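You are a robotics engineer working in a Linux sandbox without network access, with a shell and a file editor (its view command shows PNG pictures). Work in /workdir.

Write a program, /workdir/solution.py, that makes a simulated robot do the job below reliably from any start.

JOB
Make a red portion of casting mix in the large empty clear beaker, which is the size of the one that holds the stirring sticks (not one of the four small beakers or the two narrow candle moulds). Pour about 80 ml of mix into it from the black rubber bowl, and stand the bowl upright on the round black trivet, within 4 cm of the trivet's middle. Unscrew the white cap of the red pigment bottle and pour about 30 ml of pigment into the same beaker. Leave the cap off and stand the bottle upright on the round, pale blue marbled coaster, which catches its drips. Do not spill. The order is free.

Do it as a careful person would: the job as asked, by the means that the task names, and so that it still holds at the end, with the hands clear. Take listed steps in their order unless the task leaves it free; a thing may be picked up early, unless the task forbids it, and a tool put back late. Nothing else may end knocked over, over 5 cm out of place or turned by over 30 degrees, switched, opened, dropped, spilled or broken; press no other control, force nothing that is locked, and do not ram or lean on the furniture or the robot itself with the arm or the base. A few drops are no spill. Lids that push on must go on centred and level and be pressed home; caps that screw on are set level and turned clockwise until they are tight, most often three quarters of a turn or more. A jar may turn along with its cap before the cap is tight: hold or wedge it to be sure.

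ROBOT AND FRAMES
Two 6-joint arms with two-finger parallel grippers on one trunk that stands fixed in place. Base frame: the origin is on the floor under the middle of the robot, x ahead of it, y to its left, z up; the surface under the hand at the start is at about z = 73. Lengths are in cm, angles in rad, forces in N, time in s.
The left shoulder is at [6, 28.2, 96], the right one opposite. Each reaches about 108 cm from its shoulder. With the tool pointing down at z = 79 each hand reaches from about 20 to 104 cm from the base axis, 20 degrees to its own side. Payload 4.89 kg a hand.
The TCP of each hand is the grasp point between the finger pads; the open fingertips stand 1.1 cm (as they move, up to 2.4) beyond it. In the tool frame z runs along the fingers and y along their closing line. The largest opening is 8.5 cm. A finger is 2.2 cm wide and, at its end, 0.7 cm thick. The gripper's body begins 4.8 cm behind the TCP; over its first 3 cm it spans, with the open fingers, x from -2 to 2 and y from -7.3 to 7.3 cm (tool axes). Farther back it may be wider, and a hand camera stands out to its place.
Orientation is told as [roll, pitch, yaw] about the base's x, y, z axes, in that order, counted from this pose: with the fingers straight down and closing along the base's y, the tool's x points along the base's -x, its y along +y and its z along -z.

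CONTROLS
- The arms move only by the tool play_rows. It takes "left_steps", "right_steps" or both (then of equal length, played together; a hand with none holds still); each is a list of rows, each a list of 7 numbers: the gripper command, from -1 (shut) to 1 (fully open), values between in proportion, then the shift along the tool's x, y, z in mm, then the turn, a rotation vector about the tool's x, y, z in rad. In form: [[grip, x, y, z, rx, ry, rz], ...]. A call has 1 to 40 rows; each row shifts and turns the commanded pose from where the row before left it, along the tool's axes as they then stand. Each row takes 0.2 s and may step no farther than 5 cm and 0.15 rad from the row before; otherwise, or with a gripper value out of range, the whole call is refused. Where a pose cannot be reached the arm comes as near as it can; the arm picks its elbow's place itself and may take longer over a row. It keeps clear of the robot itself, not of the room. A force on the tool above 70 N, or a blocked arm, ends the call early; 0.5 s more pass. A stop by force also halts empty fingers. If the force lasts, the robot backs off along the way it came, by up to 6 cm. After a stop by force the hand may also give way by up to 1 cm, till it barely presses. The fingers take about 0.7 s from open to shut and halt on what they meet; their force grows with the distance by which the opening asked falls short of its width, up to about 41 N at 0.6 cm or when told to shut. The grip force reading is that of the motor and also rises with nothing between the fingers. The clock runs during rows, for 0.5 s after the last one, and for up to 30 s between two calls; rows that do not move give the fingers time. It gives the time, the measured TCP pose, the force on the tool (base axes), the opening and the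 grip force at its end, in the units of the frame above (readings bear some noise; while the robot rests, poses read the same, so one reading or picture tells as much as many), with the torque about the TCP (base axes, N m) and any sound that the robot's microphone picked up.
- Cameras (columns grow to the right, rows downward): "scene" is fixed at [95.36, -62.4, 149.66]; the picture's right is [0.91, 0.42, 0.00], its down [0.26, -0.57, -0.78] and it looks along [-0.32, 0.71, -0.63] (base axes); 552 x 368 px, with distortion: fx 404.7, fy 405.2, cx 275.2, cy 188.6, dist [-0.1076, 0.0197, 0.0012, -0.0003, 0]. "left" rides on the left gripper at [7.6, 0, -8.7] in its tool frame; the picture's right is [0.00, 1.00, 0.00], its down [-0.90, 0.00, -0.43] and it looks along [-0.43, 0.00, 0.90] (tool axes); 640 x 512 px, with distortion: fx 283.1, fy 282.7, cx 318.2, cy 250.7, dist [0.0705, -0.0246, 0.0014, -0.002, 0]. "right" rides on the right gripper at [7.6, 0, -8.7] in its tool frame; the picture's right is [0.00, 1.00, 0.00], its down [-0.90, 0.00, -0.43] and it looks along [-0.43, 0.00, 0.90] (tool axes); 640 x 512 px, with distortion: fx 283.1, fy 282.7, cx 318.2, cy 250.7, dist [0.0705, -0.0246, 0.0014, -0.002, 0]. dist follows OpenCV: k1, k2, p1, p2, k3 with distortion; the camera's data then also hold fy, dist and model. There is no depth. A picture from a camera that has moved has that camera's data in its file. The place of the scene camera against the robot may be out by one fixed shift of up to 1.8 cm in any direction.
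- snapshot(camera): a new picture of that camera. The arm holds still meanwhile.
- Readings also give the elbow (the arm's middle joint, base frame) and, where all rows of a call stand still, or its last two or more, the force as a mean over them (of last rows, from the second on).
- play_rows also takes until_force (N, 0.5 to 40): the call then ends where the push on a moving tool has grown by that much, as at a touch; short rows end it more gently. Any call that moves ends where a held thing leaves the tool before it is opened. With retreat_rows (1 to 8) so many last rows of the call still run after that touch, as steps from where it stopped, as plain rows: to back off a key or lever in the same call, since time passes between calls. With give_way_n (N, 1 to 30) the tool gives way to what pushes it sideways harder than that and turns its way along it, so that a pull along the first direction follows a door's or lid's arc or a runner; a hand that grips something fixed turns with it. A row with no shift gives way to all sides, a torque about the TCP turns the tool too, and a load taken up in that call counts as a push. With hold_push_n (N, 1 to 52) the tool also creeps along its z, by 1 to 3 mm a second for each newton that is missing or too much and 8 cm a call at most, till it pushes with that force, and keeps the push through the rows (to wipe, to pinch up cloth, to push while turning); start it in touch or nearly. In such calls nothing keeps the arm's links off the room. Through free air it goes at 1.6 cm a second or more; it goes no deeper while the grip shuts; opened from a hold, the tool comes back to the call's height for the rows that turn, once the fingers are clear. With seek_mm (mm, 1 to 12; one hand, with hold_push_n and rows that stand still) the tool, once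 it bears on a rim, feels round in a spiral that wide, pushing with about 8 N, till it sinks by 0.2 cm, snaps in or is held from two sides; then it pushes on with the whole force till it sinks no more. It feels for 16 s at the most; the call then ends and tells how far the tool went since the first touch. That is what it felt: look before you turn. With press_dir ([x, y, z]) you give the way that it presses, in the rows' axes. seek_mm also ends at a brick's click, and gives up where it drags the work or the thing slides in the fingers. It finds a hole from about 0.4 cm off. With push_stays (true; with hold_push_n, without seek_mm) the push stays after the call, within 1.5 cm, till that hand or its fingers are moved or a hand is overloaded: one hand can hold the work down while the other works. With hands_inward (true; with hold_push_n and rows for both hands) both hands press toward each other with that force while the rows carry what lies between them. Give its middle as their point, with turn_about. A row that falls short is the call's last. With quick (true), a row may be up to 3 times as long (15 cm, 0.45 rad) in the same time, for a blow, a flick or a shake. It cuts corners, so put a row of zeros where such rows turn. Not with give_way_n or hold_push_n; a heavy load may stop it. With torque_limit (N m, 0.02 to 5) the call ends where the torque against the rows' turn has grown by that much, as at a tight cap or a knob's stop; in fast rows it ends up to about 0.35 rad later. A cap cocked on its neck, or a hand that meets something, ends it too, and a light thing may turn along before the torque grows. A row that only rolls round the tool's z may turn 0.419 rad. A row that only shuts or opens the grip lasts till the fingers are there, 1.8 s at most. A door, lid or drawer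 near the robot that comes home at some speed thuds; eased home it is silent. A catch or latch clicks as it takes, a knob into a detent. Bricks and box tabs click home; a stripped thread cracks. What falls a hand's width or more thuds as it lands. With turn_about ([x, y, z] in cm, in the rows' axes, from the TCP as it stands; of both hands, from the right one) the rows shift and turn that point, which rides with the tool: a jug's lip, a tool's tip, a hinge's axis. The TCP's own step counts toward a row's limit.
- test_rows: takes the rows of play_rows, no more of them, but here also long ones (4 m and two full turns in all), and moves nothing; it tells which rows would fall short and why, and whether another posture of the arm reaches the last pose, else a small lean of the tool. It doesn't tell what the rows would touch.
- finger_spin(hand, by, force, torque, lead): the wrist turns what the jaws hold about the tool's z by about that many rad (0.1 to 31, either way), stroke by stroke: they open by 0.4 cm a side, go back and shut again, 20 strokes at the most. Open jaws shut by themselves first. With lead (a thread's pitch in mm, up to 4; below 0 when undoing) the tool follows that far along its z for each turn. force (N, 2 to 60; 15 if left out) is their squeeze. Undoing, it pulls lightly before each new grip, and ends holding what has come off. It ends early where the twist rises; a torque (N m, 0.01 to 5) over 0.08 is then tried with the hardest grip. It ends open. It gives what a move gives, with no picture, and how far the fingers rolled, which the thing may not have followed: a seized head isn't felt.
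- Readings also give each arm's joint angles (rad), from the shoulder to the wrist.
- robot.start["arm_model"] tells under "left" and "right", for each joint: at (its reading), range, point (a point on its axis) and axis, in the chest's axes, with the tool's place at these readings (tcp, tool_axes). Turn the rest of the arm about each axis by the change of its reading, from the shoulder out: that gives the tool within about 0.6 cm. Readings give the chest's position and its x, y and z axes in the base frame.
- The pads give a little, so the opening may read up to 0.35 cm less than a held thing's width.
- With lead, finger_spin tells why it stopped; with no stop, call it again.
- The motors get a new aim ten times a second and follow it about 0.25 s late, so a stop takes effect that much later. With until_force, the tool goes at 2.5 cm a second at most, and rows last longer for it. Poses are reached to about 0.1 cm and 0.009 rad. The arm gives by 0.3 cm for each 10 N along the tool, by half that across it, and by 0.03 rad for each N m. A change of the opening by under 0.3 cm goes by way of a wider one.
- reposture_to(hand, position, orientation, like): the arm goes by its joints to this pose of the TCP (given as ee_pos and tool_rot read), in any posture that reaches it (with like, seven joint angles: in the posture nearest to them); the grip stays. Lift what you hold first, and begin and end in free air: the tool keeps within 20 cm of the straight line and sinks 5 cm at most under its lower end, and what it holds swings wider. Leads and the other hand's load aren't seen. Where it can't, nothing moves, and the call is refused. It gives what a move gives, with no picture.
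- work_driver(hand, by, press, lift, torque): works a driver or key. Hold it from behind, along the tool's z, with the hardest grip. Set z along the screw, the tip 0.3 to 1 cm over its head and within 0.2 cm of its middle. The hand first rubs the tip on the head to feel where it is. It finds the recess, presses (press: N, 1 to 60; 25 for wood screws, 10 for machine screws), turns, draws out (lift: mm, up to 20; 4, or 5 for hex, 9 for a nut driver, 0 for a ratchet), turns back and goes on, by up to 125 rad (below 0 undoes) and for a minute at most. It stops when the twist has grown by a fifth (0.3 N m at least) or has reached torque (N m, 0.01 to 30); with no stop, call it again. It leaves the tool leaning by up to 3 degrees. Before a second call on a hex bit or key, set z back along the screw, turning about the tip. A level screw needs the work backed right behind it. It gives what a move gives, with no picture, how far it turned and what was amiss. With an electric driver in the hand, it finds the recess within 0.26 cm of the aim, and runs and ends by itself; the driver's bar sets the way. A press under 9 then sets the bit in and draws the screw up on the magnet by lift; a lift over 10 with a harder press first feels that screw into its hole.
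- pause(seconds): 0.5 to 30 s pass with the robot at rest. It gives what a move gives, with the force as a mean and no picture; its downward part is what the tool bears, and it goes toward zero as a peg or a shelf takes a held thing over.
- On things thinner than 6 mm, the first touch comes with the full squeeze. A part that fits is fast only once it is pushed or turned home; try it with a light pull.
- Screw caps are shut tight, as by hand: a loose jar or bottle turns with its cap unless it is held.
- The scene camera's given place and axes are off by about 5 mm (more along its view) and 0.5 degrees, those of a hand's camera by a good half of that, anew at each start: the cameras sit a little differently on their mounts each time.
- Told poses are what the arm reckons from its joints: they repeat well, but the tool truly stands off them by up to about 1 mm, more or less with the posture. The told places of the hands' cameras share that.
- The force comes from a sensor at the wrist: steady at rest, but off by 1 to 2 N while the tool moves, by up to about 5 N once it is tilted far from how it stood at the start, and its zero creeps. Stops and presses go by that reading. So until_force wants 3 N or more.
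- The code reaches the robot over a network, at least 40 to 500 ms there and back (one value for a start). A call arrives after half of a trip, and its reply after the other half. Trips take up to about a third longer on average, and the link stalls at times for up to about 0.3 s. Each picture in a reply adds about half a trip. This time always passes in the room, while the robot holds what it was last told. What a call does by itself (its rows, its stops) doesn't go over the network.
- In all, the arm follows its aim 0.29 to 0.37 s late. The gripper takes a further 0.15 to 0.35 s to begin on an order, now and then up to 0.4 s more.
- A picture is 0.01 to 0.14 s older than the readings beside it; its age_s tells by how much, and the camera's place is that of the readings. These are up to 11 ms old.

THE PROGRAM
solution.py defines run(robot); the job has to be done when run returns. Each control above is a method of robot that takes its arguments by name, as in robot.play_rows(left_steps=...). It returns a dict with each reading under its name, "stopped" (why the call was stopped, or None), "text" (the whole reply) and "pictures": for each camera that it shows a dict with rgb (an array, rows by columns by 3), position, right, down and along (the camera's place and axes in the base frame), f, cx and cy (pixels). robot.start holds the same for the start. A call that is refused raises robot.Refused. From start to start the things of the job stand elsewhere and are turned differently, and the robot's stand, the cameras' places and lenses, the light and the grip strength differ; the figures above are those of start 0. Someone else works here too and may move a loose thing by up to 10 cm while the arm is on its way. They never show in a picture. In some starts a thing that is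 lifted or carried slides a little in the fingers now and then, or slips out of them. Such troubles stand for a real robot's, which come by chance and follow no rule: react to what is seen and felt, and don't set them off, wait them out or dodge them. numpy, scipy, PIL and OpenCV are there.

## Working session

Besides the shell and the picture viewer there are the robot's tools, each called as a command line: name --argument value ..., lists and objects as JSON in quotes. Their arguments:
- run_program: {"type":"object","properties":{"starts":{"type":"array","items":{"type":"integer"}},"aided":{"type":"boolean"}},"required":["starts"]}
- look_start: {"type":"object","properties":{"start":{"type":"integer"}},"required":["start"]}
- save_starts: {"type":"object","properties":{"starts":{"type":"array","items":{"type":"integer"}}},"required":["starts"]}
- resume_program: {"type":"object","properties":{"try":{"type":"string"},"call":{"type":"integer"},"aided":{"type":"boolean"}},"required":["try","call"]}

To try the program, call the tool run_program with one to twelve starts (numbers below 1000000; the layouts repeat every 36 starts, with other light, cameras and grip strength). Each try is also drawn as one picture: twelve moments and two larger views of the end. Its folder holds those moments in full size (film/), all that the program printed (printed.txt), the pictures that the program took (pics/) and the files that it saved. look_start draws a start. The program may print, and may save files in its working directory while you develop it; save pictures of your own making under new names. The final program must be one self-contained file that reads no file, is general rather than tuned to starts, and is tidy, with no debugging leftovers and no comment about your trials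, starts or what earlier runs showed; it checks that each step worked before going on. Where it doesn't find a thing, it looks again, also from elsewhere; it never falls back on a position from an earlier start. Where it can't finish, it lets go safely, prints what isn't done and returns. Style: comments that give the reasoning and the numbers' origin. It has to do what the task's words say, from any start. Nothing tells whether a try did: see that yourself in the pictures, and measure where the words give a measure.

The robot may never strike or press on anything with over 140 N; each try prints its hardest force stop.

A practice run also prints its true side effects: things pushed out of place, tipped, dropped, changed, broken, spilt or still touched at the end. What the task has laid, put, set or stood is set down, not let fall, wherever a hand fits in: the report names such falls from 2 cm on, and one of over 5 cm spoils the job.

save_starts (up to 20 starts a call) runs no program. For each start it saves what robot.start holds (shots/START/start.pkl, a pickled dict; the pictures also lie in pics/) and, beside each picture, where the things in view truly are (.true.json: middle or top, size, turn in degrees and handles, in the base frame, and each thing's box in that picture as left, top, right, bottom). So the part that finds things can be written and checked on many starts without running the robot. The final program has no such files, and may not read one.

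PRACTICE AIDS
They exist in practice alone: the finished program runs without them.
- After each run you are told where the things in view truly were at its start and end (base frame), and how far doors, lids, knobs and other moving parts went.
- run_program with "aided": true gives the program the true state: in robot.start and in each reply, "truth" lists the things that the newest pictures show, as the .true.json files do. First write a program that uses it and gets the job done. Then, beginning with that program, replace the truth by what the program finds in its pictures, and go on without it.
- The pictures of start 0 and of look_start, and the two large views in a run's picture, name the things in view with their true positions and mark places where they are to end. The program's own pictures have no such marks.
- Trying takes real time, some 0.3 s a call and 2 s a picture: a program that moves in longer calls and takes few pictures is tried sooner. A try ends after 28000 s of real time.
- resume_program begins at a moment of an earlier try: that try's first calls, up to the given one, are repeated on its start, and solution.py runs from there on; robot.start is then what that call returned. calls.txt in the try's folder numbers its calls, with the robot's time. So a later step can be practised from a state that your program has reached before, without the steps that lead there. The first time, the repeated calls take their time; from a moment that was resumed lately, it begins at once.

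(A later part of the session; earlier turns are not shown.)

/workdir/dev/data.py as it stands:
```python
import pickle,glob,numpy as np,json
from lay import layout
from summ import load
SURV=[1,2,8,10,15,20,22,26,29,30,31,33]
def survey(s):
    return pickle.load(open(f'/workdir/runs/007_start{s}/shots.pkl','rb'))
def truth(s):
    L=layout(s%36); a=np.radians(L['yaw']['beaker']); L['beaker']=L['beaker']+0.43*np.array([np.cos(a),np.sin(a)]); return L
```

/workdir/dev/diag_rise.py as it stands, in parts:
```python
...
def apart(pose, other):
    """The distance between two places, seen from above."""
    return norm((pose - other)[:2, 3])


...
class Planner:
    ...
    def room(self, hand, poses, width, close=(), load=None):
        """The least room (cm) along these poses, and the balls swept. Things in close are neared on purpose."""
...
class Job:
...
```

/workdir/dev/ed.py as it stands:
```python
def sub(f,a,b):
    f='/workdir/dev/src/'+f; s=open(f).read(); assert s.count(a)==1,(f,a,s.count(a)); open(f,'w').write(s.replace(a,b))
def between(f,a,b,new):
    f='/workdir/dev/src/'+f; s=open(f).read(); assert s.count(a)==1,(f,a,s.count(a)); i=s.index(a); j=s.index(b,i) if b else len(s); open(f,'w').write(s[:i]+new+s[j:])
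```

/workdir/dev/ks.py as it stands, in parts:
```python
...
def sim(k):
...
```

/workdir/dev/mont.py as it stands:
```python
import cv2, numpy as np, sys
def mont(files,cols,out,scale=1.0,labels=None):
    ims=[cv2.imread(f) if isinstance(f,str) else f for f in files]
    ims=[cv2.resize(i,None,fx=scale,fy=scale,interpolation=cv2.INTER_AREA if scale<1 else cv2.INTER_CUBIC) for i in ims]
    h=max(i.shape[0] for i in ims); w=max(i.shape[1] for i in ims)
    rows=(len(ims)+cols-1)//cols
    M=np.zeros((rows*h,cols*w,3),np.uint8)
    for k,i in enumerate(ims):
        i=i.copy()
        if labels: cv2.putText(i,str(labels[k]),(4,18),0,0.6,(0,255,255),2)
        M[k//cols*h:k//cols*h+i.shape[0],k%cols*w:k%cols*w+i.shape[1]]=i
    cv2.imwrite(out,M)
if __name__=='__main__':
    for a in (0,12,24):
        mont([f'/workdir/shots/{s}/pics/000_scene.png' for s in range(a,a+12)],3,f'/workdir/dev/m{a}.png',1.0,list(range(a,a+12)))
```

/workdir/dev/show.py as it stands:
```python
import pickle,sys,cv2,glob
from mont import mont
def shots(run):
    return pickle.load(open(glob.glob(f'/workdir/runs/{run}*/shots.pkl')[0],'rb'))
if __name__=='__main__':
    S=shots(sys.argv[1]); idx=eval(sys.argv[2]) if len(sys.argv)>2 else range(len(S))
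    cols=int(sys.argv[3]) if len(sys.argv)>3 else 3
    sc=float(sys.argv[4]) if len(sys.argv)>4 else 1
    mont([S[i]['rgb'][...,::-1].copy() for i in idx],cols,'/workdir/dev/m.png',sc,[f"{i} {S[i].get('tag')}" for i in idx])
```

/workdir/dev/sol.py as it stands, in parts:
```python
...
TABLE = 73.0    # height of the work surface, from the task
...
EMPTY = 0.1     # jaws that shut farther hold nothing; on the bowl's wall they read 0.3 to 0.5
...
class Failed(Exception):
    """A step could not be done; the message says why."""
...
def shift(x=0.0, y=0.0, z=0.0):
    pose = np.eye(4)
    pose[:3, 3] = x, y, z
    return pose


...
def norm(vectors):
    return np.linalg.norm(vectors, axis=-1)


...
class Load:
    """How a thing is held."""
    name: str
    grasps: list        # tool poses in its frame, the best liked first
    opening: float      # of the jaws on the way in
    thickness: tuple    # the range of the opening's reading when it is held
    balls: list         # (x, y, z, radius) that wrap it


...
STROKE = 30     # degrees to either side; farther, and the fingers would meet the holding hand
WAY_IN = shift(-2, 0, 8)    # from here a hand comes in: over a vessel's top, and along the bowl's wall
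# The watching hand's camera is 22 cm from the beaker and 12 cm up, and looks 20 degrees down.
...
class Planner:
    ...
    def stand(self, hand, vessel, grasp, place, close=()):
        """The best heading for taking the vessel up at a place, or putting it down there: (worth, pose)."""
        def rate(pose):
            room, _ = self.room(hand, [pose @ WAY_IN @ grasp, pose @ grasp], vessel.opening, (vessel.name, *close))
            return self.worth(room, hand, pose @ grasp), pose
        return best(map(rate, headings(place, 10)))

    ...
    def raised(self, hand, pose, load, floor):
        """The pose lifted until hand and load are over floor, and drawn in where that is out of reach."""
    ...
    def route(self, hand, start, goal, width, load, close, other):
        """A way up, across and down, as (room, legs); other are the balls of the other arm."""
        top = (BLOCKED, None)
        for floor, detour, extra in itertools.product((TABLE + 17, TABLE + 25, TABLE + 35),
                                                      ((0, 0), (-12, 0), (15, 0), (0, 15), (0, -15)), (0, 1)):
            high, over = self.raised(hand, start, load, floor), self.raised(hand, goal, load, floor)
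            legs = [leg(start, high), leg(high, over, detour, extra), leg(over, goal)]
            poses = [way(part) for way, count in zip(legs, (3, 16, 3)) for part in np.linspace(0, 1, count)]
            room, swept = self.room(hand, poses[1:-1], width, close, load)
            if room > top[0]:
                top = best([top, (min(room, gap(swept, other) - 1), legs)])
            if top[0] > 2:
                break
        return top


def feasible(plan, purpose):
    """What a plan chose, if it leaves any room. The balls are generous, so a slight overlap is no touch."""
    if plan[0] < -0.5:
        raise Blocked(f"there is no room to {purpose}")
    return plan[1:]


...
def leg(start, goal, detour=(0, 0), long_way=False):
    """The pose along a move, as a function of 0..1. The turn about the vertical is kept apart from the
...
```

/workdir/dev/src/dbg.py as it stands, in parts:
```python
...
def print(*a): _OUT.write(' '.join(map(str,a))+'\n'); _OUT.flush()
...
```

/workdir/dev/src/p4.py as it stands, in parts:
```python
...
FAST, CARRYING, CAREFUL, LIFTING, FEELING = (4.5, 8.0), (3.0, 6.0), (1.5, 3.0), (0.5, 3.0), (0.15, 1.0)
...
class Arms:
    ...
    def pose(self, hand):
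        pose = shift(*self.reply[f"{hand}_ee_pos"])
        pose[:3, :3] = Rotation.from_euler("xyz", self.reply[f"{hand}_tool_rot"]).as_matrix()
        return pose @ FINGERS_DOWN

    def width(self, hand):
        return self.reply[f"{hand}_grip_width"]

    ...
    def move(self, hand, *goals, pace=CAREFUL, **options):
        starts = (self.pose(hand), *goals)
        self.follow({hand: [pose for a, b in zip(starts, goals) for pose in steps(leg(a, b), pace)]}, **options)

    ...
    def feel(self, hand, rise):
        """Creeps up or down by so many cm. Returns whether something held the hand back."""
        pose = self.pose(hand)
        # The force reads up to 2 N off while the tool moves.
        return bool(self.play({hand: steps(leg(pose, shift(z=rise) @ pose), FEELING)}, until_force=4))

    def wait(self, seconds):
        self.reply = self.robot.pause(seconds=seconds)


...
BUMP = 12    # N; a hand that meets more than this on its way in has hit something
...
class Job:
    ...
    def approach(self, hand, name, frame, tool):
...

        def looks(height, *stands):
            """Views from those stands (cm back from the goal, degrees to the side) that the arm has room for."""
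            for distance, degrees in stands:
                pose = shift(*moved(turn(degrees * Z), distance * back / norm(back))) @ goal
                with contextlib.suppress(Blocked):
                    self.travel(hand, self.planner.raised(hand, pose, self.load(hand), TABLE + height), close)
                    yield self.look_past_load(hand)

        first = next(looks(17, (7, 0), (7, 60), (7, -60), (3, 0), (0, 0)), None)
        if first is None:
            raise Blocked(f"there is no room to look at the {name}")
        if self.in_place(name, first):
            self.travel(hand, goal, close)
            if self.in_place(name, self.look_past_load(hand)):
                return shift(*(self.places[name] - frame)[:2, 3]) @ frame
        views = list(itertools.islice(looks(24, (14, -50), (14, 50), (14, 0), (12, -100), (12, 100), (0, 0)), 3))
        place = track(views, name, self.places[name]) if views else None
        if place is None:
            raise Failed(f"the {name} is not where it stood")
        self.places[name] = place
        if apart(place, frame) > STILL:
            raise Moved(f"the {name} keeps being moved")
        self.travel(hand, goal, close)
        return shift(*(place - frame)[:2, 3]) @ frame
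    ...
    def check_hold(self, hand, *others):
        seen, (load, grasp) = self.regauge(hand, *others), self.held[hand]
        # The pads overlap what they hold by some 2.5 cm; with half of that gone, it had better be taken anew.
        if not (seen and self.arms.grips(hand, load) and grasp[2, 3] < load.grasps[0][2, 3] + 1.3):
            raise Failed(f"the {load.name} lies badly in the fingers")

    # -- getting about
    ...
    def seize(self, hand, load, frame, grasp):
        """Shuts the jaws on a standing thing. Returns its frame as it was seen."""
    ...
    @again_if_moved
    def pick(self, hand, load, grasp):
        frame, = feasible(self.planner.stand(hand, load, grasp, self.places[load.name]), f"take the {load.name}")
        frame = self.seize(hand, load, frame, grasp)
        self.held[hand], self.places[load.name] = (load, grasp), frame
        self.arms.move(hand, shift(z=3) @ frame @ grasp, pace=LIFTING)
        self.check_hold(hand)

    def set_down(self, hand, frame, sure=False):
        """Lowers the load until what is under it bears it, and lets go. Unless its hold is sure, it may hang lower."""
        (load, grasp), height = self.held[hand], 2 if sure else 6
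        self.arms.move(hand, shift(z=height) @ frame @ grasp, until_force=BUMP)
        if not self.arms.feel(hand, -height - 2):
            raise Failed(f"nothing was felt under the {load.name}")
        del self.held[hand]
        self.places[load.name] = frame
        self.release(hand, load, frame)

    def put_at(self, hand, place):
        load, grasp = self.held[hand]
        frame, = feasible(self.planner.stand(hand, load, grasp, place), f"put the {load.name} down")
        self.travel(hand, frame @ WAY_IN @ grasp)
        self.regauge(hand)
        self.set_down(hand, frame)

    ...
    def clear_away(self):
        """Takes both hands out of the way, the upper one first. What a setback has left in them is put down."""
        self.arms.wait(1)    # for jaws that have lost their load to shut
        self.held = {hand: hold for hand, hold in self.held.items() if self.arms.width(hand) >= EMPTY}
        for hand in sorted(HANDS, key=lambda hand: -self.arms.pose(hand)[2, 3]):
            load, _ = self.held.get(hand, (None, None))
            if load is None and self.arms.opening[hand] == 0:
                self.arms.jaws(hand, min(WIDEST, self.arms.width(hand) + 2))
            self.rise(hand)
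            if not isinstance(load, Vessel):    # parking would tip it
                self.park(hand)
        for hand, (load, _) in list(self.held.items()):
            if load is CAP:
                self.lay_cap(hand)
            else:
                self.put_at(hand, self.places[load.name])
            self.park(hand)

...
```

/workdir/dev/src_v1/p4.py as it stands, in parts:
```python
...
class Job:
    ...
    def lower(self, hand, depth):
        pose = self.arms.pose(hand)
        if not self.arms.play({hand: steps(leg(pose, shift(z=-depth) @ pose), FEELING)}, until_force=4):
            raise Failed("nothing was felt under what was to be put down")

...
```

```bash
cd /workdir/dev; grep -n "TABLE + 17\|^WAY_IN\|looks(17" src/*.py; python - <<'EOF'
from ed import *
import glob
def where(a):
    return [f.split('/')[-1] for f in glob.glob('src/p*.py') if a in open(f).read()][0]
def s(a,b): sub(where(a),a,b)
s('''WAY_IN = shift(-2, 0, 8)''','''ALOFT = TABLE + 17    # carrying height: over all that stands about, the pail aside
WAY_IN = shift(-2, 0, 8)''')
s('''itertools.product((TABLE + 17, TABLE + 25, TABLE + 35),''','''itertools.product((ALOFT, ALOFT + 8, ALOFT + 18),''')
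s('''        def looks(height, *stands):''','''        def looks(floor, *stands):''')
s('''self.load(hand), TABLE + height), close)''','''self.load(hand), floor), close)''')
s('''looks(17, (7, 0)''','''looks(ALOFT, (7, 0)''')
s('''        views = list(itertools.islice(looks(24, (14, -50), (14, 50), (14, 0), (12, -100), (12, 100), (0, 0)), 3))''',
  '''        around = looks(ALOFT + 7, (14, -50), (14, 50), (14, 0), (12, -100), (12, 100), (0, 0))
        views = list(itertools.islice(around, 3))''')
s('''    grasps: list        # tool poses in its frame, the best liked first''',
  '''    grasps: list        # tool poses in its frame, the best liked first; once it is held, the one taken''')
s('''grasp[2, 3] < load.grasps[0][2, 3] + 1.3):
            raise Failed(f"the {load.name} lies badly in the fingers")
''','''norm((grasp - load.grasps[0])[:3, 3]) < 1.3):
            raise Failed(f"the {load.name} lies badly in the fingers")

    def forget_dropped(self):
        self.arms.wait(1)    # for jaws that have lost their load to shut
        self.held = {hand: hold for hand, hold in self.held.items() if self.arms.width(hand) >= EMPTY}
''')
s('''        """Takes both hands out of the way, the upper one first. What a setback has left in them is put down."""
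        self.arms.wait(1)    # for jaws that have lost their load to shut
        self.held = {hand: hold for hand, hold in self.held.items() if self.arms.width(hand) >= EMPTY}
''','''        """Takes both hands out of the way, the upper one first. What a setback has left in them is put down."""
        self.forget_dropped()
''')
between('p4.py','''    def pick(self, hand, load, grasp):''','''        if not self.arms.feel(hand, -height - 2):''','''    def pick(self, hand, load, grasp):
        """Takes a thing and raises it gently to carrying height, with an eye on the hold all the way."""
        frame, = feasible(self.planner.stand(hand, load, grasp, self.places[load.name]), f"take the {load.name}")
        self.places[load.name] = frame = self.seize(hand, load, frame, grasp)
        self.held[hand] = as_taken = replace(load, grasps=[grasp]), grasp
        way = leg(frame @ grasp, self.planner.raised(hand, frame @ grasp, self.load(hand), ALOFT))
        try:
            for part in np.linspace(0, 1, 7)[1:]:    # a look for about each length of the pads' overlap
                self.arms.move(hand, way(part), pace=LIFTING)
                self.check_hold(hand)
        except Failed:
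            self.forget_dropped()
            if hand in self.held:    # a bad hold bears no carrying, so it goes back down the way it came
                self.held[hand] = as_taken
                self.set_down(hand, frame)
            raise

    def set_down(self, hand, frame, sure=False):
        """Lowers the load until what is under it bears it, and lets go. Unless its hold is sure, it may hang lower."""
        load, grasp = self.held[hand]
        height = min(2 if sure else 6, (self.arms.pose(hand) - frame @ grasp)[2, 3])
        self.arms.move(hand, shift(z=height) @ frame @ grasp, until_force=BUMP)
''')
EOF
./build.sh; diff final_026.py sol.py; awk 'length>120' sol.py | wc -l; sed -n 1,80p ks.py
```

```text
src/p3.py:136:WAY_IN = shift(-2, 0, 8)    # from here a hand comes in: over a vessel's top, and along the bowl's wall
src/p3.py:288:        for floor, detour, extra in itertools.product((TABLE + 17, TABLE + 25, TABLE + 35),
src/p4.py:193:        first = next(looks(17, (7, 0), (7, 60), (7, -60), (3, 0), (0, 0)), None)
563c563
<     grasps: list        # tool poses in its frame, the best liked first
---
>     grasps: list        # tool poses in its frame, the best liked first; once it is held, the one taken
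606a607
> ALOFT = TABLE + 17    # carrying height: over all that stands about, the pail aside
759c760
<         for floor, detour, extra in itertools.product((TABLE + 17, TABLE + 25, TABLE + 35),
---
>         for floor, detour, extra in itertools.product((ALOFT, ALOFT + 8, ALOFT + 18),
981c982
<         def looks(height, *stands):
---
>         def looks(floor, *stands):
986c987
<                     self.travel(hand, self.planner.raised(hand, pose, self.load(hand), TABLE + height), close)
---
>                     self.travel(hand, self.planner.raised(hand, pose, self.load(hand), floor), close)
989c990
<         first = next(looks(17, (7, 0), (7, 60), (7, -60), (3, 0), (0, 0)), None)
---
>         first = next(looks(ALOFT, (7, 0), (7, 60), (7, -60), (3, 0), (0, 0)), None)
996c997,998
<         views = list(itertools.islice(looks(24, (14, -50), (14, 50), (14, 0), (12, -100), (12, 100), (0, 0)), 3))
---
>         around = looks(ALOFT + 7, (14, -50), (14, 50), (14, 0), (12, -100), (12, 100), (0, 0))
>         views = list(itertools.islice(around, 3))
1019c1021
<         if not (seen and self.arms.grips(hand, load) and grasp[2, 3] < load.grasps[0][2, 3] + 1.3):
---
>         if not (seen and self.arms.grips(hand, load) and norm((grasp - load.grasps[0])[:3, 3]) < 1.3):
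1021a1024,1027
>     def forget_dropped(self):
>         self.arms.wait(1)    # for jaws that have lost their load to shut
>         self.held = {hand: hold for hand, hold in self.held.items() if self.arms.width(hand) >= EMPTY}
> 
1073a1080
>         """Takes a thing and raises it gently to carrying height, with an eye on the hold all the way."""
1075,1078c1082,1094
<         frame = self.seize(hand, load, frame, grasp)
<         self.held[hand], self.places[load.name] = (load, grasp), frame
<         self.arms.move(hand, shift(z=3) @ frame @ grasp, pace=LIFTING)
<         self.check_hold(hand)
---
>         self.places[load.name] = frame = self.seize(hand, load, frame, grasp)
>         self.held[hand] = as_taken = replace(load, grasps=[grasp]), grasp
>         way = leg(frame @ grasp, self.planner.raised(hand, frame @ grasp, self.load(hand), ALOFT))
>         try:
>             for part in np.linspace(0, 1, 7)[1:]:    # a look for about each length of the pads' overlap
>                 self.arms.move(hand, way(part), pace=LIFTING)
>                 self.check_hold(hand)
>         except Failed:
>             self.forget_dropped()
>             if hand in self.held:    # a bad hold bears no carrying, so it goes back down the way it came
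>                 self.held[hand] = as_taken
>                 self.set_down(hand, frame)
>             raise
1082c1098,1099
<         (load, grasp), height = self.held[hand], 2 if sure else 6
---
>         load, grasp = self.held[hand]
>         height = min(2 if sure else 6, (self.arms.pose(hand) - frame @ grasp)[2, 3])
1258,1259c1275
<         self.arms.wait(1)    # for jaws that have lost their load to shut
<         self.held = {hand: hold for hand, hold in self.held.items() if self.arms.width(hand) >= EMPTY}
---
>         self.forget_dropped()
0
import time,sys,traceback
exec(open('/workdir/dev/mc.py').read().split("if __name__=='__main__'")[0])
JARS=[(11.3,-43.4,4,9.5),(20.8,-46.9,4,9.5),(10.3,-52.4,4,9.5),(19.8,-55.9,4,9.5),(30.8,-51.4,4,9.5)]
class Rob:
    class Refused(Exception): pass
    def __init__(s): s.T={h:PARKED[h].copy() for h in HANDS}; s.w=dict.fromkeys(HANDS,8.5); s.t=0; s.start=s.rep(); s.jar=99; s.unreach=0; s.jump=0; s.arms=99
    def rep(s,st=None):
        r={'stopped':st,'clock':s.t}
        for h in HANDS: r[h+'_ee_pos']=s.T[h][:3,3].copy(); r[h+'_tool_rot']=Rotation.from_matrix((s.T[h]@FINGERS_DOWN)[:3,:3]).as_euler('xyz'); r[h+'_grip_width']=s.w[h]
        return r
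    def pause(s,seconds): s.t+=seconds; return s.rep()
    def play_rows(s,until_force=None,**k):
        who=[x.name for x in traceback.extract_stack()]; st=None
        for key,rows in k.items():
            h=key[:-6]; last=None; assert 0<len(rows)<=40
            if until_force==4 and 'set_down' in who: rows=rows[:len(rows)//2]; st='force'
            for r in rows:
                assert norm(r[1:4])<=50 and norm(r[4:])<=.15,(r,who)
                s.T[h]=s.T[h]@shift(*np.array(r[1:4])/10)@turn(np.degrees(r[4:])); a=solve_arm(h,s.T[h])
                if a is None: s.unreach+=1; s.where=who[-5:-2]
                else:
                    if last is not None: s.jump=max(s.jump,abs(a[0]-last).max())
                    last=a[0]; s.jar=min(s.jar,gap_to_posts(arm_balls(h,s.T[h],s.w[h]),s.jars))
            o=(rows[-1][0]+1)/2*8.5
            if o>0.01: s.w[h]=o
            elif who[-3]=='jaws': s.w[h]={3.5:.5,5.6:4.1,8.5:6.7}[round(s.w[h],1)]
        s.t+=.2*len(rows)+.7; return s.rep(st)
def sim(k):
    W,what=world(k%36,np.random.default_rng(k) if k>=36 else None); rob=Rob(); T=truth(k%36); notes=[]
    rob.jars=[(*(T['bowl']+T['sgn']*np.array(c[:2])),c[2],TABLE+c[3]) for c in JARS]
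    def stock(self,chart):
        if not self.places: self.places.update(W.places); self.planner.clutter=W.planner.clutter
        return []
    Job.take_stock=stock; Job.look=Job.look_past_load=lambda *a: 1; Job.in_place=Job.regauge=lambda *a: True
    g=globals(); g['read_level']=lambda *a: None; g['confirm']=lambda *a: 1; g['Chart']=lambda *a: None
    def pr(s):
        if s.startswith('Setback'): notes.append('/'.join(x.name for x in traceback.extract_tb(sys.exc_info()[2]) if x.name not in('run','persistent','feasible')))
        elif s.startswith('Not'): notes.append('NOT')
    g['print']=pr; run(rob); del g['print']
    if notes or rob.jar<1 or rob.unreach or rob.jump>.5: print(k,k%36,what,list(dict.fromkeys(notes)),'jar %.1f'%rob.jar if rob.jar<1 else '','unreach %d %s'%(rob.unreach,rob.where) if rob.unreach else '','jump %.2f'%rob.jump if rob.jump>.5 else '',flush=True)
if __name__=='__main__':
    for k in eval(sys.argv[1]): sim(k)
```

```bash
cd /workdir/dev; cat > ks2.py <<'EOF'
import sys
exec(open('/workdir/dev/ks.py').read().rsplit("if __name__=='__main__'",1)[0])
_pick=Job.pick; LOW=[]
def pick(self,hand,load,grasp):
    _pick(self,hand,load,grasp)
    way=leg(self.places[load.name]@grasp,self.arms.pose(hand))
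    r=[self.planner.room(hand,[way(p)],self.arms.width(hand),(load.name,'scale'),self.load(hand))[0] for p in np.linspace(0,1,13)]
    if min(r[1:])<min(1,r[0]-.05) or apart(way(0),way(1))>2.5: print('   lift',K,load.name,np.round(r,1),'drawn in',apart(way(0),way(1)).round(1),flush=True)
Job.pick=pick
for K in eval(sys.argv[1]): sim(K)
EOF
(OMP_NUM_THREADS=1 timeout 560 python ks2.py "range(0,130,2)" > a.txt 2>&1 &  OMP_NUM_THREADS=1 timeout 560 python ks2.py "range(1,130,2)" > b.txt 2>&1; echo $?; wait); cat a.txt b.txt | cut -c1-220
```

```text
0
52 16 coaster [109.  -5.] ['serve', 'NOT']   
56 20 beaker [103.  -6.] ['serve', 'NOT']   
96 24 coaster [104.  -4.] ['serve', 'NOT']   
124 16 coaster [110. -16.] ['serve', 'NOT']   
```

run_program --starts '[257,299,311,320,110,240]'

```text
start 257: the program ran to its end; ended at 733 s after 363 calls; force stops 0; side effects: none; picture: runs/028_start257/film.png
truly, at the start (base frame, cm): rubber mixing bowl middle [92.2, 0.4, 80.3], turned -88.0 degrees; large beaker middle [60.8, 17.6, 77.9], turned -122.0 degrees; trivet top [59.9, -13.0, 74.4], turned -160.0 degrees; pigment bottle middle [72.0, 20.0, 78.0], turned -90.0 degrees; blue marbled coaster middle [104.5, 18.1, 73.5], turned -22.0 degrees; red pigment cap middle [72.0, 20.0, 82.5], turned -90.0 degrees; yellow pigment cap middle [82.0, 31.5, 82.5], turned -80.0 degrees; trivet middle [59.9, -13.0, 73.7], turned -160.0 degrees; blue pigment cap middle [82.5, 41.5, 82.5], turned -95.0 degrees; pigment bottle middle [82.0, 31.5, 78.0], turned -80.0 degrees; pigment bottle middle [82.5, 41.5, 78.0], turned -95.0 degrees
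truly, at the end (base frame, cm): rubber mixing bowl middle [59.5, -13.9, 78.8], turned -144.0 degrees; large beaker middle [60.8, 17.6, 77.9], turned -122.0 degrees; trivet top [59.9, -13.0, 74.4], turned -160.0 degrees; pigment bottle middle [104.6, 18.0, 79.0], turned 67.0 degrees; blue marbled coaster middle [104.5, 18.1, 73.5], turned -22.0 degrees
truly, parts that move: timer button slides from 0 (shut) to 1 (open) mm: -0 at the start, -0 to -0 on the way, -0 at the end; power button slides from 0 (shut) to 1 (open) mm: -0 at the start, -0 to -0 on the way, -0 at the end; unit button slides from 0 (shut) to 1 (open) mm: -0 at the start, -0 to -0 on the way, -0 at the end; tare button slides from 0 (shut) to 1 (open) mm: -0 at the start, -0 to -0 on the way, -0 at the end

start 299: the program ran to its end; ended at 488 s after 250 calls; force stops 0; side effects: none; picture: runs/028_start299/film.png
truly, at the start (base frame, cm): rubber mixing bowl middle [92.2, -4.6, 80.3], turned -88.0 degrees; large beaker middle [55.1, 0.8, 77.9], turned 146.0 degrees; trivet top [57.0, -18.0, 74.4], turned -161.0 degrees; pigment bottle middle [84.5, 11.4, 78.0], turned 39.0 degrees; blue marbled coaster middle [96.5, 9.6, 73.5], turned -33.0 degrees; trivet middle [57.0, -18.0, 73.7], turned -161.0 degrees; stirring stick middle [82.8, -36.2, 80.4], turned -143.0 degrees; stirring stick middle [81.9, -37.5, 80.4], turned -111.0 degrees; stirring stick middle [84.1, -35.7, 80.4], turned -174.0 degrees; stirring stick middle [81.8, -38.9, 80.4], turned -81.0 degrees; power button middle [81.8, -9.4, 74.8], slid to -0.0 (shut 0.0, open 0.1); stirring stick middle [85.5, -36.0, 80.4], turned 158.0 degrees; tare button middle [83.4, -9.7, 75.1], slid to -0.0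 (shut 0.0, open 0.1); stirring stick middle [82.4, -40.3, 80.4], turned -50.0 degrees; stirring stick middle [86.7, -36.8, 80.4], turned 128.0 degrees; stirring stick middle [83.5, -41.1, 80.4], turned -21.0 degrees
truly, at the end (base frame, cm): rubber mixing bowl middle [57.0, -18.3, 78.8], turned -118.0 degrees; large beaker middle [55.1, 0.8, 77.9], turned 146.0 degrees; trivet top [57.0, -18.0, 74.4], turned -161.0 degrees; pigment bottle middle [96.5, 9.5, 79.0], turned -34.0 degrees; blue marbled coaster middle [96.5, 9.6, 73.5], turned -33.0 degrees
truly, parts that move: power button slides from 0 (shut) to 1 (open) mm: -0 at the start, -0 to -0 on the way, -0 at the end; tare button slides from 0 (shut) to 1 (open) mm: -0 at the start, -0 to -0 on the way, -0 at the end; timer button slides from 0 (shut) to 1 (open) mm: -0 at the start, -0 to -0 on the way, -0 at the end; unit button slides from 0 (shut) to 1 (open) mm: -0 at the start, -0 to -0 on the way, -0 at the end

start 311: the program ran to its end; ended at 547 s after 251 calls; force stops 0; side effects: none; picture: runs/028_start311/film.png
truly, at the start (base frame, cm): rubber mixing bowl middle [87.2, -9.6, 80.3], turned -88.0 degrees; large beaker middle [49.2, -4.5, 77.9], turned 81.0 degrees; trivet top [61.9, -22.3, 74.4], turned -48.0 degrees; pigment bottle middle [76.1, 10.7, 78.0], turned 11.0 degrees; blue marbled coaster middle [94.6, 12.8, 73.5], turned 11.0 degrees; blue pigment cap middle [77.5, 31.5, 82.5], turned -95.0 degrees; yellow pigment cap middle [77.0, 21.5, 82.5], turned -80.0 degrees; pigment bottle middle [77.5, 31.5, 78.0], turned -95.0 degrees; pigment bottle middle [77.0, 21.5, 78.0], turned -80.0 degrees; red pigment cap middle [76.1, 10.7, 82.5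], turned 11.0 degrees; small beaker middle [75.0, 40.8, 76.7], turned -80.0 degrees; small beaker middle [84.9, 39.8, 76.7], turned -65.0 degrees; small beaker middle [76.1, 48.8, 76.7], turned -105.0 degrees; trivet middle [61.9, -22.3, 73.7], turned -48.0 degrees; small beaker middle [85.5, 48.3, 76.7], turned -90.0 degrees; stirring stick middle [77.8, -41.2, 80.4], turned -143.0 degrees
truly, at the end (base frame, cm): rubber mixing bowl middle [62.0, -22.6, 78.8], turned -104.0 degrees; large beaker middle [49.2, -4.5, 77.9], turned 81.0 degrees; trivet top [61.9, -22.3, 74.4], turned -48.0 degrees; pigment bottle middle [94.7, 12.8, 79.0], turned -45.0 degrees; blue marbled coaster middle [94.6, 12.8, 73.5], turned 11.0 degrees; stirring stick middle [76.8, -43.9, 80.4], turned -81.0 degrees; stirring stick middle [77.4, -45.3, 80.4], turned -50.0 degrees; stirring stick middle [76.9, -42.5, 80.4], turned -111.0 degrees; stirring stick middle [78.5, -46.1, 80.4], turned -21.0 degrees; dial middle [59.0, 78.0, 77.8], turned to 0.0 degrees (shut 0.0, open 355.0); pillar candle mould middle [75.0, -54.0, 78.0], turned -90.0 degrees; stirring stick middle [77.8, -41.2, 80.4], turned -143.0 degrees; small beaker middle [76.1, 48.8, 76.7], turned -105.0 degrees; stirring stick middle [79.9, -46.2, 80.4], turned 8.0 degrees; small beaker middle [75.0, 40.8, 76.7], turned -80.0 degrees; stirring stick middle [79.1, -40.7, 80.4], turned -174.0 degrees
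truly, parts that move: dial turns from 0 (shut) to 355 (open) degrees: 0 at the start, 0 to 0 on the way, 0 at the end; power button slides from 0 (shut) to 1 (open) mm: -0 at the start, -0 to -0 on the way, -0 at the end; tare button slides from 0 (shut) to 1 (open) mm: -0 at the start, -0 to -0 on the way, -0 at the end; timer button slides from 0 (shut) to 1 (open) mm: -0 at the start, -0 to -0 on the way, -0 at the end; unit button slides from 0 (shut) to 1 (open) mm: -0 at the start, -0 to -0 on the way, -0 at the end

start 320: the program ran to its end; ended at 621 s after 308 calls; force stops 0; side effects: none; picture: runs/028_start320/film.png
truly, at the start (base frame, cm): rubber mixing bowl middle [72.2, 0.4, 80.3], turned -88.0 degrees; large beaker middle [39.3, 1.9, 77.9], turned -4.0 degrees; trivet top [38.2, -25.7, 74.4], turned -63.0 degrees; pigment bottle middle [65.5, 21.1, 78.0], turned -166.0 degrees; blue marbled coaster middle [90.5, 6.0, 73.5], turned 57.0 degrees; yellow pigment cap middle [62.0, 31.5, 82.5], turned -80.0 degrees; blue pigment cap middle [62.5, 41.5, 82.5], turned -95.0 degrees; red pigment cap middle [65.5, 21.1, 82.5], turned -166.0 degrees; pigment bottle middle [62.0, 31.5, 78.0], turned -80.0 degrees; pigment bottle middle [62.5, 41.5, 78.0], turned -95.0 degrees; stirring stick middle [62.8, -31.2, 80.4], turned -143.0 degrees; stirring stick middle [64.1, -30.7, 80.4], turned -174.0 degrees; stirring stick middle [61.9, -32.5, 80.4], turned -111.0 degrees; small beaker middle [60.0, 50.8, 76.7], turned -80.0 degrees; stirring stick middle [65.5, -31.0, 80.4], turned 158.0 degrees; stirring stick middle [61.8, -33.9, 80.4], turned -81.0 degrees
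truly, at the end (base frame, cm): rubber mixing bowl middle [37.9, -25.8, 78.8], turned 179.0 degrees; large beaker middle [39.3, 1.9, 77.9], turned -4.0 degrees; trivet top [38.2, -25.7, 74.4], turned -63.0 degrees; pigment bottle middle [90.6, 5.7, 79.0], turned -15.0 degrees; blue marbled coaster middle [90.5, 6.0, 73.5], turned 57.0 degrees; blue pigment cap middle [62.5, 41.5, 82.5], turned -95.0 degrees; small beaker middle [60.0, 50.8, 76.7], turned -80.0 degrees; pillar candle mould middle [60.0, -44.0, 78.0], turned -90.0 degrees; stirring stick middle [62.4, -35.3, 80.4], turned -50.0 degrees; yellow pigment cap middle [62.0, 31.5, 82.5], turned -80.0 degrees; stirring stick middle [63.5, -36.1, 80.4], turned -21.0 degrees; stirring stick middle [61.8, -33.9, 80.4], turned -81.0 degrees; tabbed wick middle [56.6, -57.7, 74.0], turned 91.0 degrees; stirring stick middle [64.9, -36.2, 80.4], turned 8.0 degrees; stirring stick middle [61.9, -32.5, 80.4], turned -111.0 degrees; small beaker middle [61.1, 58.8, 76.7], turned -105.0 degrees
truly, parts that move: unit button slides from 0 (shut) to 1 (open) mm: -0 at the start, -0 to -0 on the way, -0 at the end; tare button slides from 0 (shut) to 1 (open) mm: -0 at the start, -0 to -0 on the way, -0 at the end; timer button slides from 0 (shut) to 1 (open) mm: -0 at the start, -0 to -0 on the way, -0 at the end; power button slides from 0 (shut) to 1 (open) mm: -0 at the start, -0 to -0 on the way, -0 at the end

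start 110: the program ran to its end; ended at 640 s after 314 calls; force stops 0; side effects: none; picture: runs/028_start110/film.png
truly, at the start (base frame, cm): rubber mixing bowl middle [67.2, -4.6, 80.3], turned -88.0 degrees; large beaker middle [28.9, 2.8, 77.9], turned -58.0 degrees; trivet top [33.9, -16.1, 74.4], turned -7.0 degrees; pigment bottle middle [49.3, -7.1, 78.0], turned 6.0 degrees; blue marbled coaster middle [87.9, 15.1, 73.5], turned -138.0 degrees; yellow pigment cap middle [57.0, 26.5, 82.5], turned -80.0 degrees; red pigment cap middle [49.3, -7.1, 82.5], turned 6.0 degrees; blue pigment cap middle [57.5, 36.5, 82.5], turned -95.0 degrees; stirring stick middle [57.8, -36.2, 80.4], turned -143.0 degrees; stirring stick middle [59.1, -35.7, 80.4], turned -174.0 degrees; stirring stick middle [56.9, -37.5, 80.4], turned -111.0 degrees; pigment bottle middle [57.0, 26.5, 78.0], turned -80.0 degrees; stirring stick middle [60.5, -36.0, 80.4], turned 158.0 degrees; stirring stick middle [56.8, -38.9, 80.4], turned -81.0 degrees; stirring stick middle [61.7, -36.8, 80.4], turned 128.0 degrees; stirring stick middle [57.4, -40.3, 80.4], turned -50.0 degrees
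truly, at the end (base frame, cm): rubber mixing bowl middle [33.8, -16.2, 78.8], turned -92.0 degrees; large beaker middle [28.9, 2.8, 77.9], turned -58.0 degrees; pigment bottle middle [87.9, 15.2, 79.0], turned -93.0 degrees; blue marbled coaster middle [87.9, 15.1, 73.5], turned -138.0 degrees; blue pigment cap middle [57.5, 36.5, 82.5], turned -95.0 degrees; stirring stick middle [57.4, -40.3, 80.4], turned -50.0 degrees; stirring stick middle [56.8, -38.9, 80.4], turned -81.0 degrees; stirring stick middle [58.5, -41.1, 80.4], turned -21.0 degrees; stirring stick middle [59.9, -41.2, 80.4], turned 8.0 degrees; stirring stick middle [56.9, -37.5, 80.4], turned -111.0 degrees; pillar candle mould middle [55.0, -49.0, 78.0], turned -90.0 degrees; stirring stick middle [61.2, -40.7, 80.4], turned 38.0 degrees; stirring stick middle [57.8, -36.2, 80.4], turned -143.0 degrees; small beaker middle [55.0, 45.8, 76.7], turned -80.0 degrees; small beaker middle [56.1, 53.8, 76.7], turned -105.0 degrees; stirring stick middle [62.1, -39.5, 80.4], turned 70.0 degrees
truly, parts that move: tare button slides from 0 (shut) to 1 (open) mm: -0 at the start, -0 to -0 on the way, -0 at the end; power button slides from 0 (shut) to 1 (open) mm: -0 at the start, -0 to -0 on the way, -0 at the end; pail handle turns from 122 (shut) to 0 (open) degrees: 122 at the start, 122 to 122 on the way, 122 at the end; unit button slides from 0 (shut) to 1 (open) mm: -0 at the start, -0 to -0 on the way, -0 at the end; timer button slides from 0 (shut) to 1 (open) mm: -0 at the start, -0 to -0 on the way, -0 at the end; dial turns from 0 (shut) to 355 (open) degrees: 0 at the start, 0 to 0 on the way, 0 at the end

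start 240: the program ran to its end; ended at 495 s after 269 calls; force stops 0; side effects: none; picture: runs/028_start240/film.png
truly, at the start (base frame, cm): rubber mixing bowl middle [82.2, -9.6, 80.3], turned -88.0 degrees; large beaker middle [48.8, -7.0, 77.9], turned -23.0 degrees; trivet top [46.9, -26.0, 74.4], turned 132.0 degrees; pigment bottle middle [64.9, 3.7, 78.0], turned 131.0 degrees; blue marbled coaster middle [100.6, 2.9, 73.5], turned -28.0 degrees; red pigment cap middle [64.9, 3.7, 82.5], turned 131.0 degrees; yellow pigment cap middle [72.0, 21.5, 82.5], turned -80.0 degrees; blue pigment cap middle [72.5, 31.5, 82.5], turned -95.0 degrees; pigment bottle middle [72.0, 21.5, 78.0], turned -80.0 degrees; stirring stick middle [72.8, -41.2, 80.4], turned -143.0 degrees; stirring stick middle [71.9, -42.5, 80.4], turned -111.0 degrees; stirring stick middle [74.1, -40.7, 80.4], turned -174.0 degrees; stirring stick middle [71.8, -43.9, 80.4], turned -81.0 degrees; trivet middle [46.9, -26.0, 73.7], turned 132.0 degrees; stirring stick middle [75.5, -41.0, 80.4], turned 158.0 degrees; pigment bottle middle [72.5, 31.5, 78.0], turned -95.0 degrees
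truly, at the end (base frame, cm): rubber mixing bowl middle [46.6, -26.2, 78.8], turned -120.0 degrees; large beaker middle [44.1, -2.5, 77.9], turned -23.0 degrees; trivet top [46.9, -26.0, 74.4], turned 132.0 degrees; pigment bottle middle [100.6, 2.9, 79.0], turned 169.0 degrees; blue marbled coaster middle [100.6, 2.9, 73.5], turned -28.0 degrees; stirring stick middle [71.8, -43.9, 80.4], turned -81.0 degrees; stirring stick middle [72.4, -45.3, 80.4], turned -50.0 degrees; stirring stick middle [71.9, -42.5, 80.4], turned -111.0 degrees; stirring stick middle [73.5, -46.1, 80.4], turned -21.0 degrees; stirring stick middle [72.8, -41.2, 80.4], turned -143.0 degrees; pillar candle mould middle [70.0, -54.0, 78.0], turned -90.0 degrees; stirring stick middle [74.9, -46.2, 80.4], turned 8.0 degrees; small beaker middle [71.1, 48.8, 76.7], turned -105.0 degrees; stirring stick middle [74.1, -40.7, 80.4], turned -174.0 degrees; small beaker middle [70.0, 40.8, 76.7], turned -80.0 degrees; trivet middle [46.9, -26.0, 73.7], turned 132.0 degrees
truly, parts that move: power button slides from 0 (shut) to 1 (open) mm: -0 at the start, -0 to -0 on the way, -0 at the end; tare button slides from 0 (shut) to 1 (open) mm: -0 at the start, -0 to -0 on the way, -0 at the end; timer button slides from 0 (shut) to 1 (open) mm: -0 at the start, -0 to -0 on the way, -0 at the end; unit button slides from 0 (shut) to 1 (open) mm: -0 at the start, -0 to -0 on the way, -0 at the end
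```

```bash
cd /workdir; for d in runs/028_*; do echo == $d; grep -n "left the tool\|SLID\|NONE\|Setback\|> pick\|Done\|Not done\|END\|Error\|heard\|sound" $d/log.txt | cut -c1-200; done
```

```text
== runs/028_start110
2:37 > pick ( left bowl P[-6.25, 0.0, 7.75][-119.6, 119.6, -15.2])
32:191 > pick ( left capped bottle P[-0.4, 0.0, 6.2][0.0, 145.0, 0.0])
35:215   regauge pic50 1v 0.45 0.78 [-2.06 -0.12 -2.94] [-0.1  0.5  0.3] 4.43  SLID
37:Setback: the capped bottle lies badly in the fingers
40:263 > pick ( left capped bottle P[-0.4, 0.0, 6.2][0.0, 145.0, 0.0])
62:471 > pick ( right bottle P[-0.35, -0.2, 5.8][-37.7, 140.8, 11.9])
92:Done, with 76 ml of mix and 30 ml of pigment.
93:END 639.8 {'bowl': 76.3, 'bottle': 30.1}
== runs/028_start240
2:32 > pick ( left bowl P[-6.25, 0.0, 7.75][-119.6, 119.6, -15.2])
15:79   confirm pic23 beaker 0.22 NONE
50:333 > pick ( left bottle P[-0.35, -0.2, 5.8][-37.7, 140.8, 11.9])
53:354   regauge pic72 1v 0.35 0.74 [-0.69 -0.07 -0.83] [-0.2  1.   0.3] 6.76  SLID
65:381   confirm pic79 beaker 0.43 NONE
86:Done, with 79 ml of mix and 32 ml of pigment.
87:END 494.6 {'bowl': 78.8, 'bottle': 32.2}
== runs/028_start257
2:37 > pick ( left bowl P[-6.25, 0.0, 7.75][-119.6, 119.6, -15.2])
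6:64   regauge pic17 1v 0.10 0.10 [ 0. -0.  0.] [ 0. -0. -0.] 0.61 NONE 
8:Setback: the bowl lies badly in the fingers
10:110 > pick ( left bowl P[-6.25, 0.0, 7.75][-119.6, 119.6, -15.2])
44:278 > pick ( left capped bottle P[-0.4, 0.0, 6.2][0.0, 145.0, 0.0])
48:      STOP stopped in row 10 (left hand): the held thing left the tool; the commanded  [('[72.25, 19.79, 85.39]', '[-0.5, 0.4, 0.9]', 4.13)]
50:Setback: a move was stopped: stopped in row 10 (left hand): the held thing left the tool; the commanded pose is now the measured one
53:349 > pick ( left capped bottle P[-0.4, 0.0, 6.2][0.0, 145.0, 0.0])
75:564 > pick ( left bottle P[-0.35, -0.2, 5.8][-37.7, 140.8, 11.9])
105:Done, with 82 ml of mix and 28 ml of pigment.
106:END 733.1 {'bowl': 82.2, 'bottle': 27.7}
== runs/028_start299
2:36 > pick ( right bowl P[-6.25, 0.0, 7.75][-119.6, 119.6, -15.2])
42:333 > pick ( left bottle P[-0.35, -0.2, 5.8][-37.7, 140.8, 11.9])
69:440   regauge pic84 1v 0.47 0.77 [-0.73  0.12 -0.54] [ 0.4 10.3 -0.7] 6.51  SLID
72:Done, with 76 ml of mix and 31 ml of pigment.
73:END 487.7 {'bowl': 75.6, 'bottle': 31.3}
== runs/028_start311
2:41 > pick ( right bowl P[-6.25, 0.0, 7.75][-119.6, 119.6, -15.2])
28:155   regauge pic33 1v 0.31 0.82 [-0.02  0.   -0.59] [0.2 0.6 0.6] 0.28  SLID
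42:369 > pick ( left bottle P[-0.35, -0.2, 5.8][-37.7, 140.8, 11.9])
72:Done, with 78 ml of mix and 28 ml of pigment.
73:END 546.8 {'bowl': 77.5, 'bottle': 27.8}
== runs/028_start320
2:37 > pick ( left bowl P[-6.25, 0.0, 7.75][-119.6, 119.6, -15.2])
5:61   regauge pic16 1v 0.27 0.85 [ 0.07 -0.04 -0.75] [ 1.9 -0.6 -0.5] 0.26  SLID
15:88   regauge pic24 1v 0.63 0.79 [-0.01  0.04 -0.75] [-0.4 -0.3  0.2] 0.26  SLID
16:Setback: the bowl lies badly in the fingers
21:152 > pick ( left bowl P[-6.25, 0.0, 7.75][-119.6, 119.6, -15.2])
48:254   regauge pic59 1v 0.17 0.73 [-0.06  0.07 -1.19] [ 0.3 -0.2 -0.4] 0.26  SLID
62:455 > pick ( left bottle P[-0.4, 0.0, 4.8][0.0, 125.0, 0.0])
77:519   regauge pic103 2v 0.53 0.88 [-0.06  0.02  0.14] [ 0.2  3.7 -0.6] 6.53  SLID
92:Done, with 78 ml of mix and 29 ml of pigment.
93:END 620.8 {'bowl': 78.2, 'bottle': 29.3}
```

```bash
cd /workdir/dev; cat > t53.py <<'EOF'
from vt import *
ims=[];lab=[]
for r,ks in (('028_start257',[16,17]),('028_start110',[49,50]),('028_start299',[82,84]),('028_start320',[24,59])):
    S=shots(r)
    for k in ks: ims.append(np.asarray(S[k]['rgb'],np.uint8)[...,::-1].copy()); lab.append('%s pic%d %s'%(r[9:],k,S[k]['tag']))
mont(ims,4,'m.png',0.75,lab)
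EOF
python t53.py; sed -n 2,10p ../runs/028_start257/log.txt | cut -c1-220;  sed -n 44,53p ../runs/028_start257/log.txt | cut -c1-220; sed -n 50,72p ../runs/028_start299/log.txt | cut -c1-200
```

```text
37 > pick ( left bowl P[-6.25, 0.0, 7.75][-119.6, 119.6, -15.2])
48   confirm pic14 bowl 0.86 [ 0.09 -0.05]
50   confirm pic15 bowl 0.70 [-0.08 -0.  ]
60   regauge pic16 1v 0.73 0.73 [ 0.08 -0.04  0.09] [0.7 0.2 0.3] 0.48  
64   regauge pic17 1v 0.10 0.10 [ 0. -0.  0.] [ 0. -0. -0.] 0.61 NONE 
      STOP stopped in row 8 (left hand): the force on the tool changed by as much as w [('[90.21, 6.4, 88.27]', '[-0.3, 1.1, -0.2]', 0.61)]
Setback: the bowl lies badly in the fingers
    stock [] bowl[91.87, 2.58, 75.9]0.66 beaker[60.65, 17.35, 73.0]0.52 trivet[59.99, -13.03, 73.0]0.80 coaster[104.66, 18.21, 73.0]0.64 capped bottle[72.08, 20.06, 73.0]0.69 11
110 > pick ( left bowl P[-6.25, 0.0, 7.75][-119.6, 119.6, -15.2])
278 > pick ( left capped bottle P[-0.4, 0.0, 6.2][0.0, 145.0, 0.0])
287   confirm pic68 capped bottle 0.82 [-0.15 -0.01]
289   confirm pic69 capped bottle 0.74 [ 0.   -0.06]
300   regauge pic70 1v 0.88 0.88 [ 0.04 -0.04  0.07] [-0.2 -0.4  0.1] 6.75  
      STOP stopped in row 10 (left hand): the held thing left the tool; the commanded  [('[72.25, 19.79, 85.39]', '[-0.5, 0.4, 0.9]', 4.13)]
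      STOP stopped in row 4 (left hand): the force on the tool changed by as much as w [('[72.25, 19.76, 85.38]', '[-0.8, 0.9, 2.1]', 4.13)]
Setback: a move was stopped: stopped in row 10 (left hand): the held thing left the tool; the commanded pose is now the measured one
    stock [] bowl[59.61, -13.92, 74.4]0.64 beaker[60.65, 17.35, 73.0]0.55 trivet[59.97, -12.98, 73.0]0.50 coaster[104.66, 18.19, 73.0]0.72 capped bottle[72.1, 19.88, 73.0]0.72 11
349 > uncap ()
349 > pick ( left capped bottle P[-0.4, 0.0, 6.2][0.0, 145.0, 0.0])
369   regauge pic72 1v 0.81 0.81 [-0.01  0.01  0.01] [-0.  -0.1  0. ] 6.56  
369 > pour ( left)
381   confirm pic73 beaker 0.56 [-0.08 -0.16]
383   confirm pic74 beaker 0.51 [-0.07  0.06]
383   regauge pic75 1v 0.89 0.89 [-0.01  0.03  0.04] [-0.2 -0.3  0.1] 6.56  
392   confirm pic76 beaker 0.61 [0.1  0.03]
392   read_level ( P[54.64, 0.9, 73.0][0.0, 0.0, 0.0] 75.63) -> 74.37
392   regauge pic77 2v 0.69 0.88 [-0.04 -0.07 -0.08] [-0.2 -0.6  0.1] 6.56  
      dip 79.2 reached 79.24 by first grasp 79.24
405   confirm pic78 beaker 0.59 [0.06 0.02]
405   read_level ( P[54.64, 0.9, 73.0][0.0, 0.0, 0.0] 85.17) -> 81.33
405   regauge pic79 2v 0.68 0.88 [-0.03 -0.01  0.  ] [-0.3 -0.2  0.2] 6.56  
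      dip 84.0 reached 83.9 by first grasp 83.95
421   confirm pic80 beaker 0.61 [0.08 0.03]
421   read_level ( P[54.64, 0.9, 73.0][0.0, 0.0, 0.0] 104.37) -> 105.67
421   regauge pic81 2v 0.68 0.89 [ 0.05 -0.01  0.03] [-0.1 -0.4  0.1] 6.56  
432 > put_on_rest ( left)
437   confirm pic82 coaster 0.75 [ 0.02 -0.12]
440   confirm pic83 coaster 0.70 [ 0.01 -0.02]
440   regauge pic84 1v 0.47 0.77 [-0.73  0.12 -0.54] [ 0.4 10.3 -0.7] 6.51  SLID
      STOP stopped in row 16 (left hand): the force on the tool changed by as much as  [('[96.59, 9.35, 80.76]', '[-0.8, -0.4, 0.3]', 6.51)]
    stock [] bowl[56.98, -18.33, 74.4]0.71 beaker[54.78, 0.97, 73.0]0.56 trivet[57.1, -18.08, 73.0]0.52 coaster[96.65, 9.53, 73.0]0.43 bottle[96.62, 9.58, 74.0]0.56 10
Done, with 76 ml of mix and 31 ml of pigment.
```

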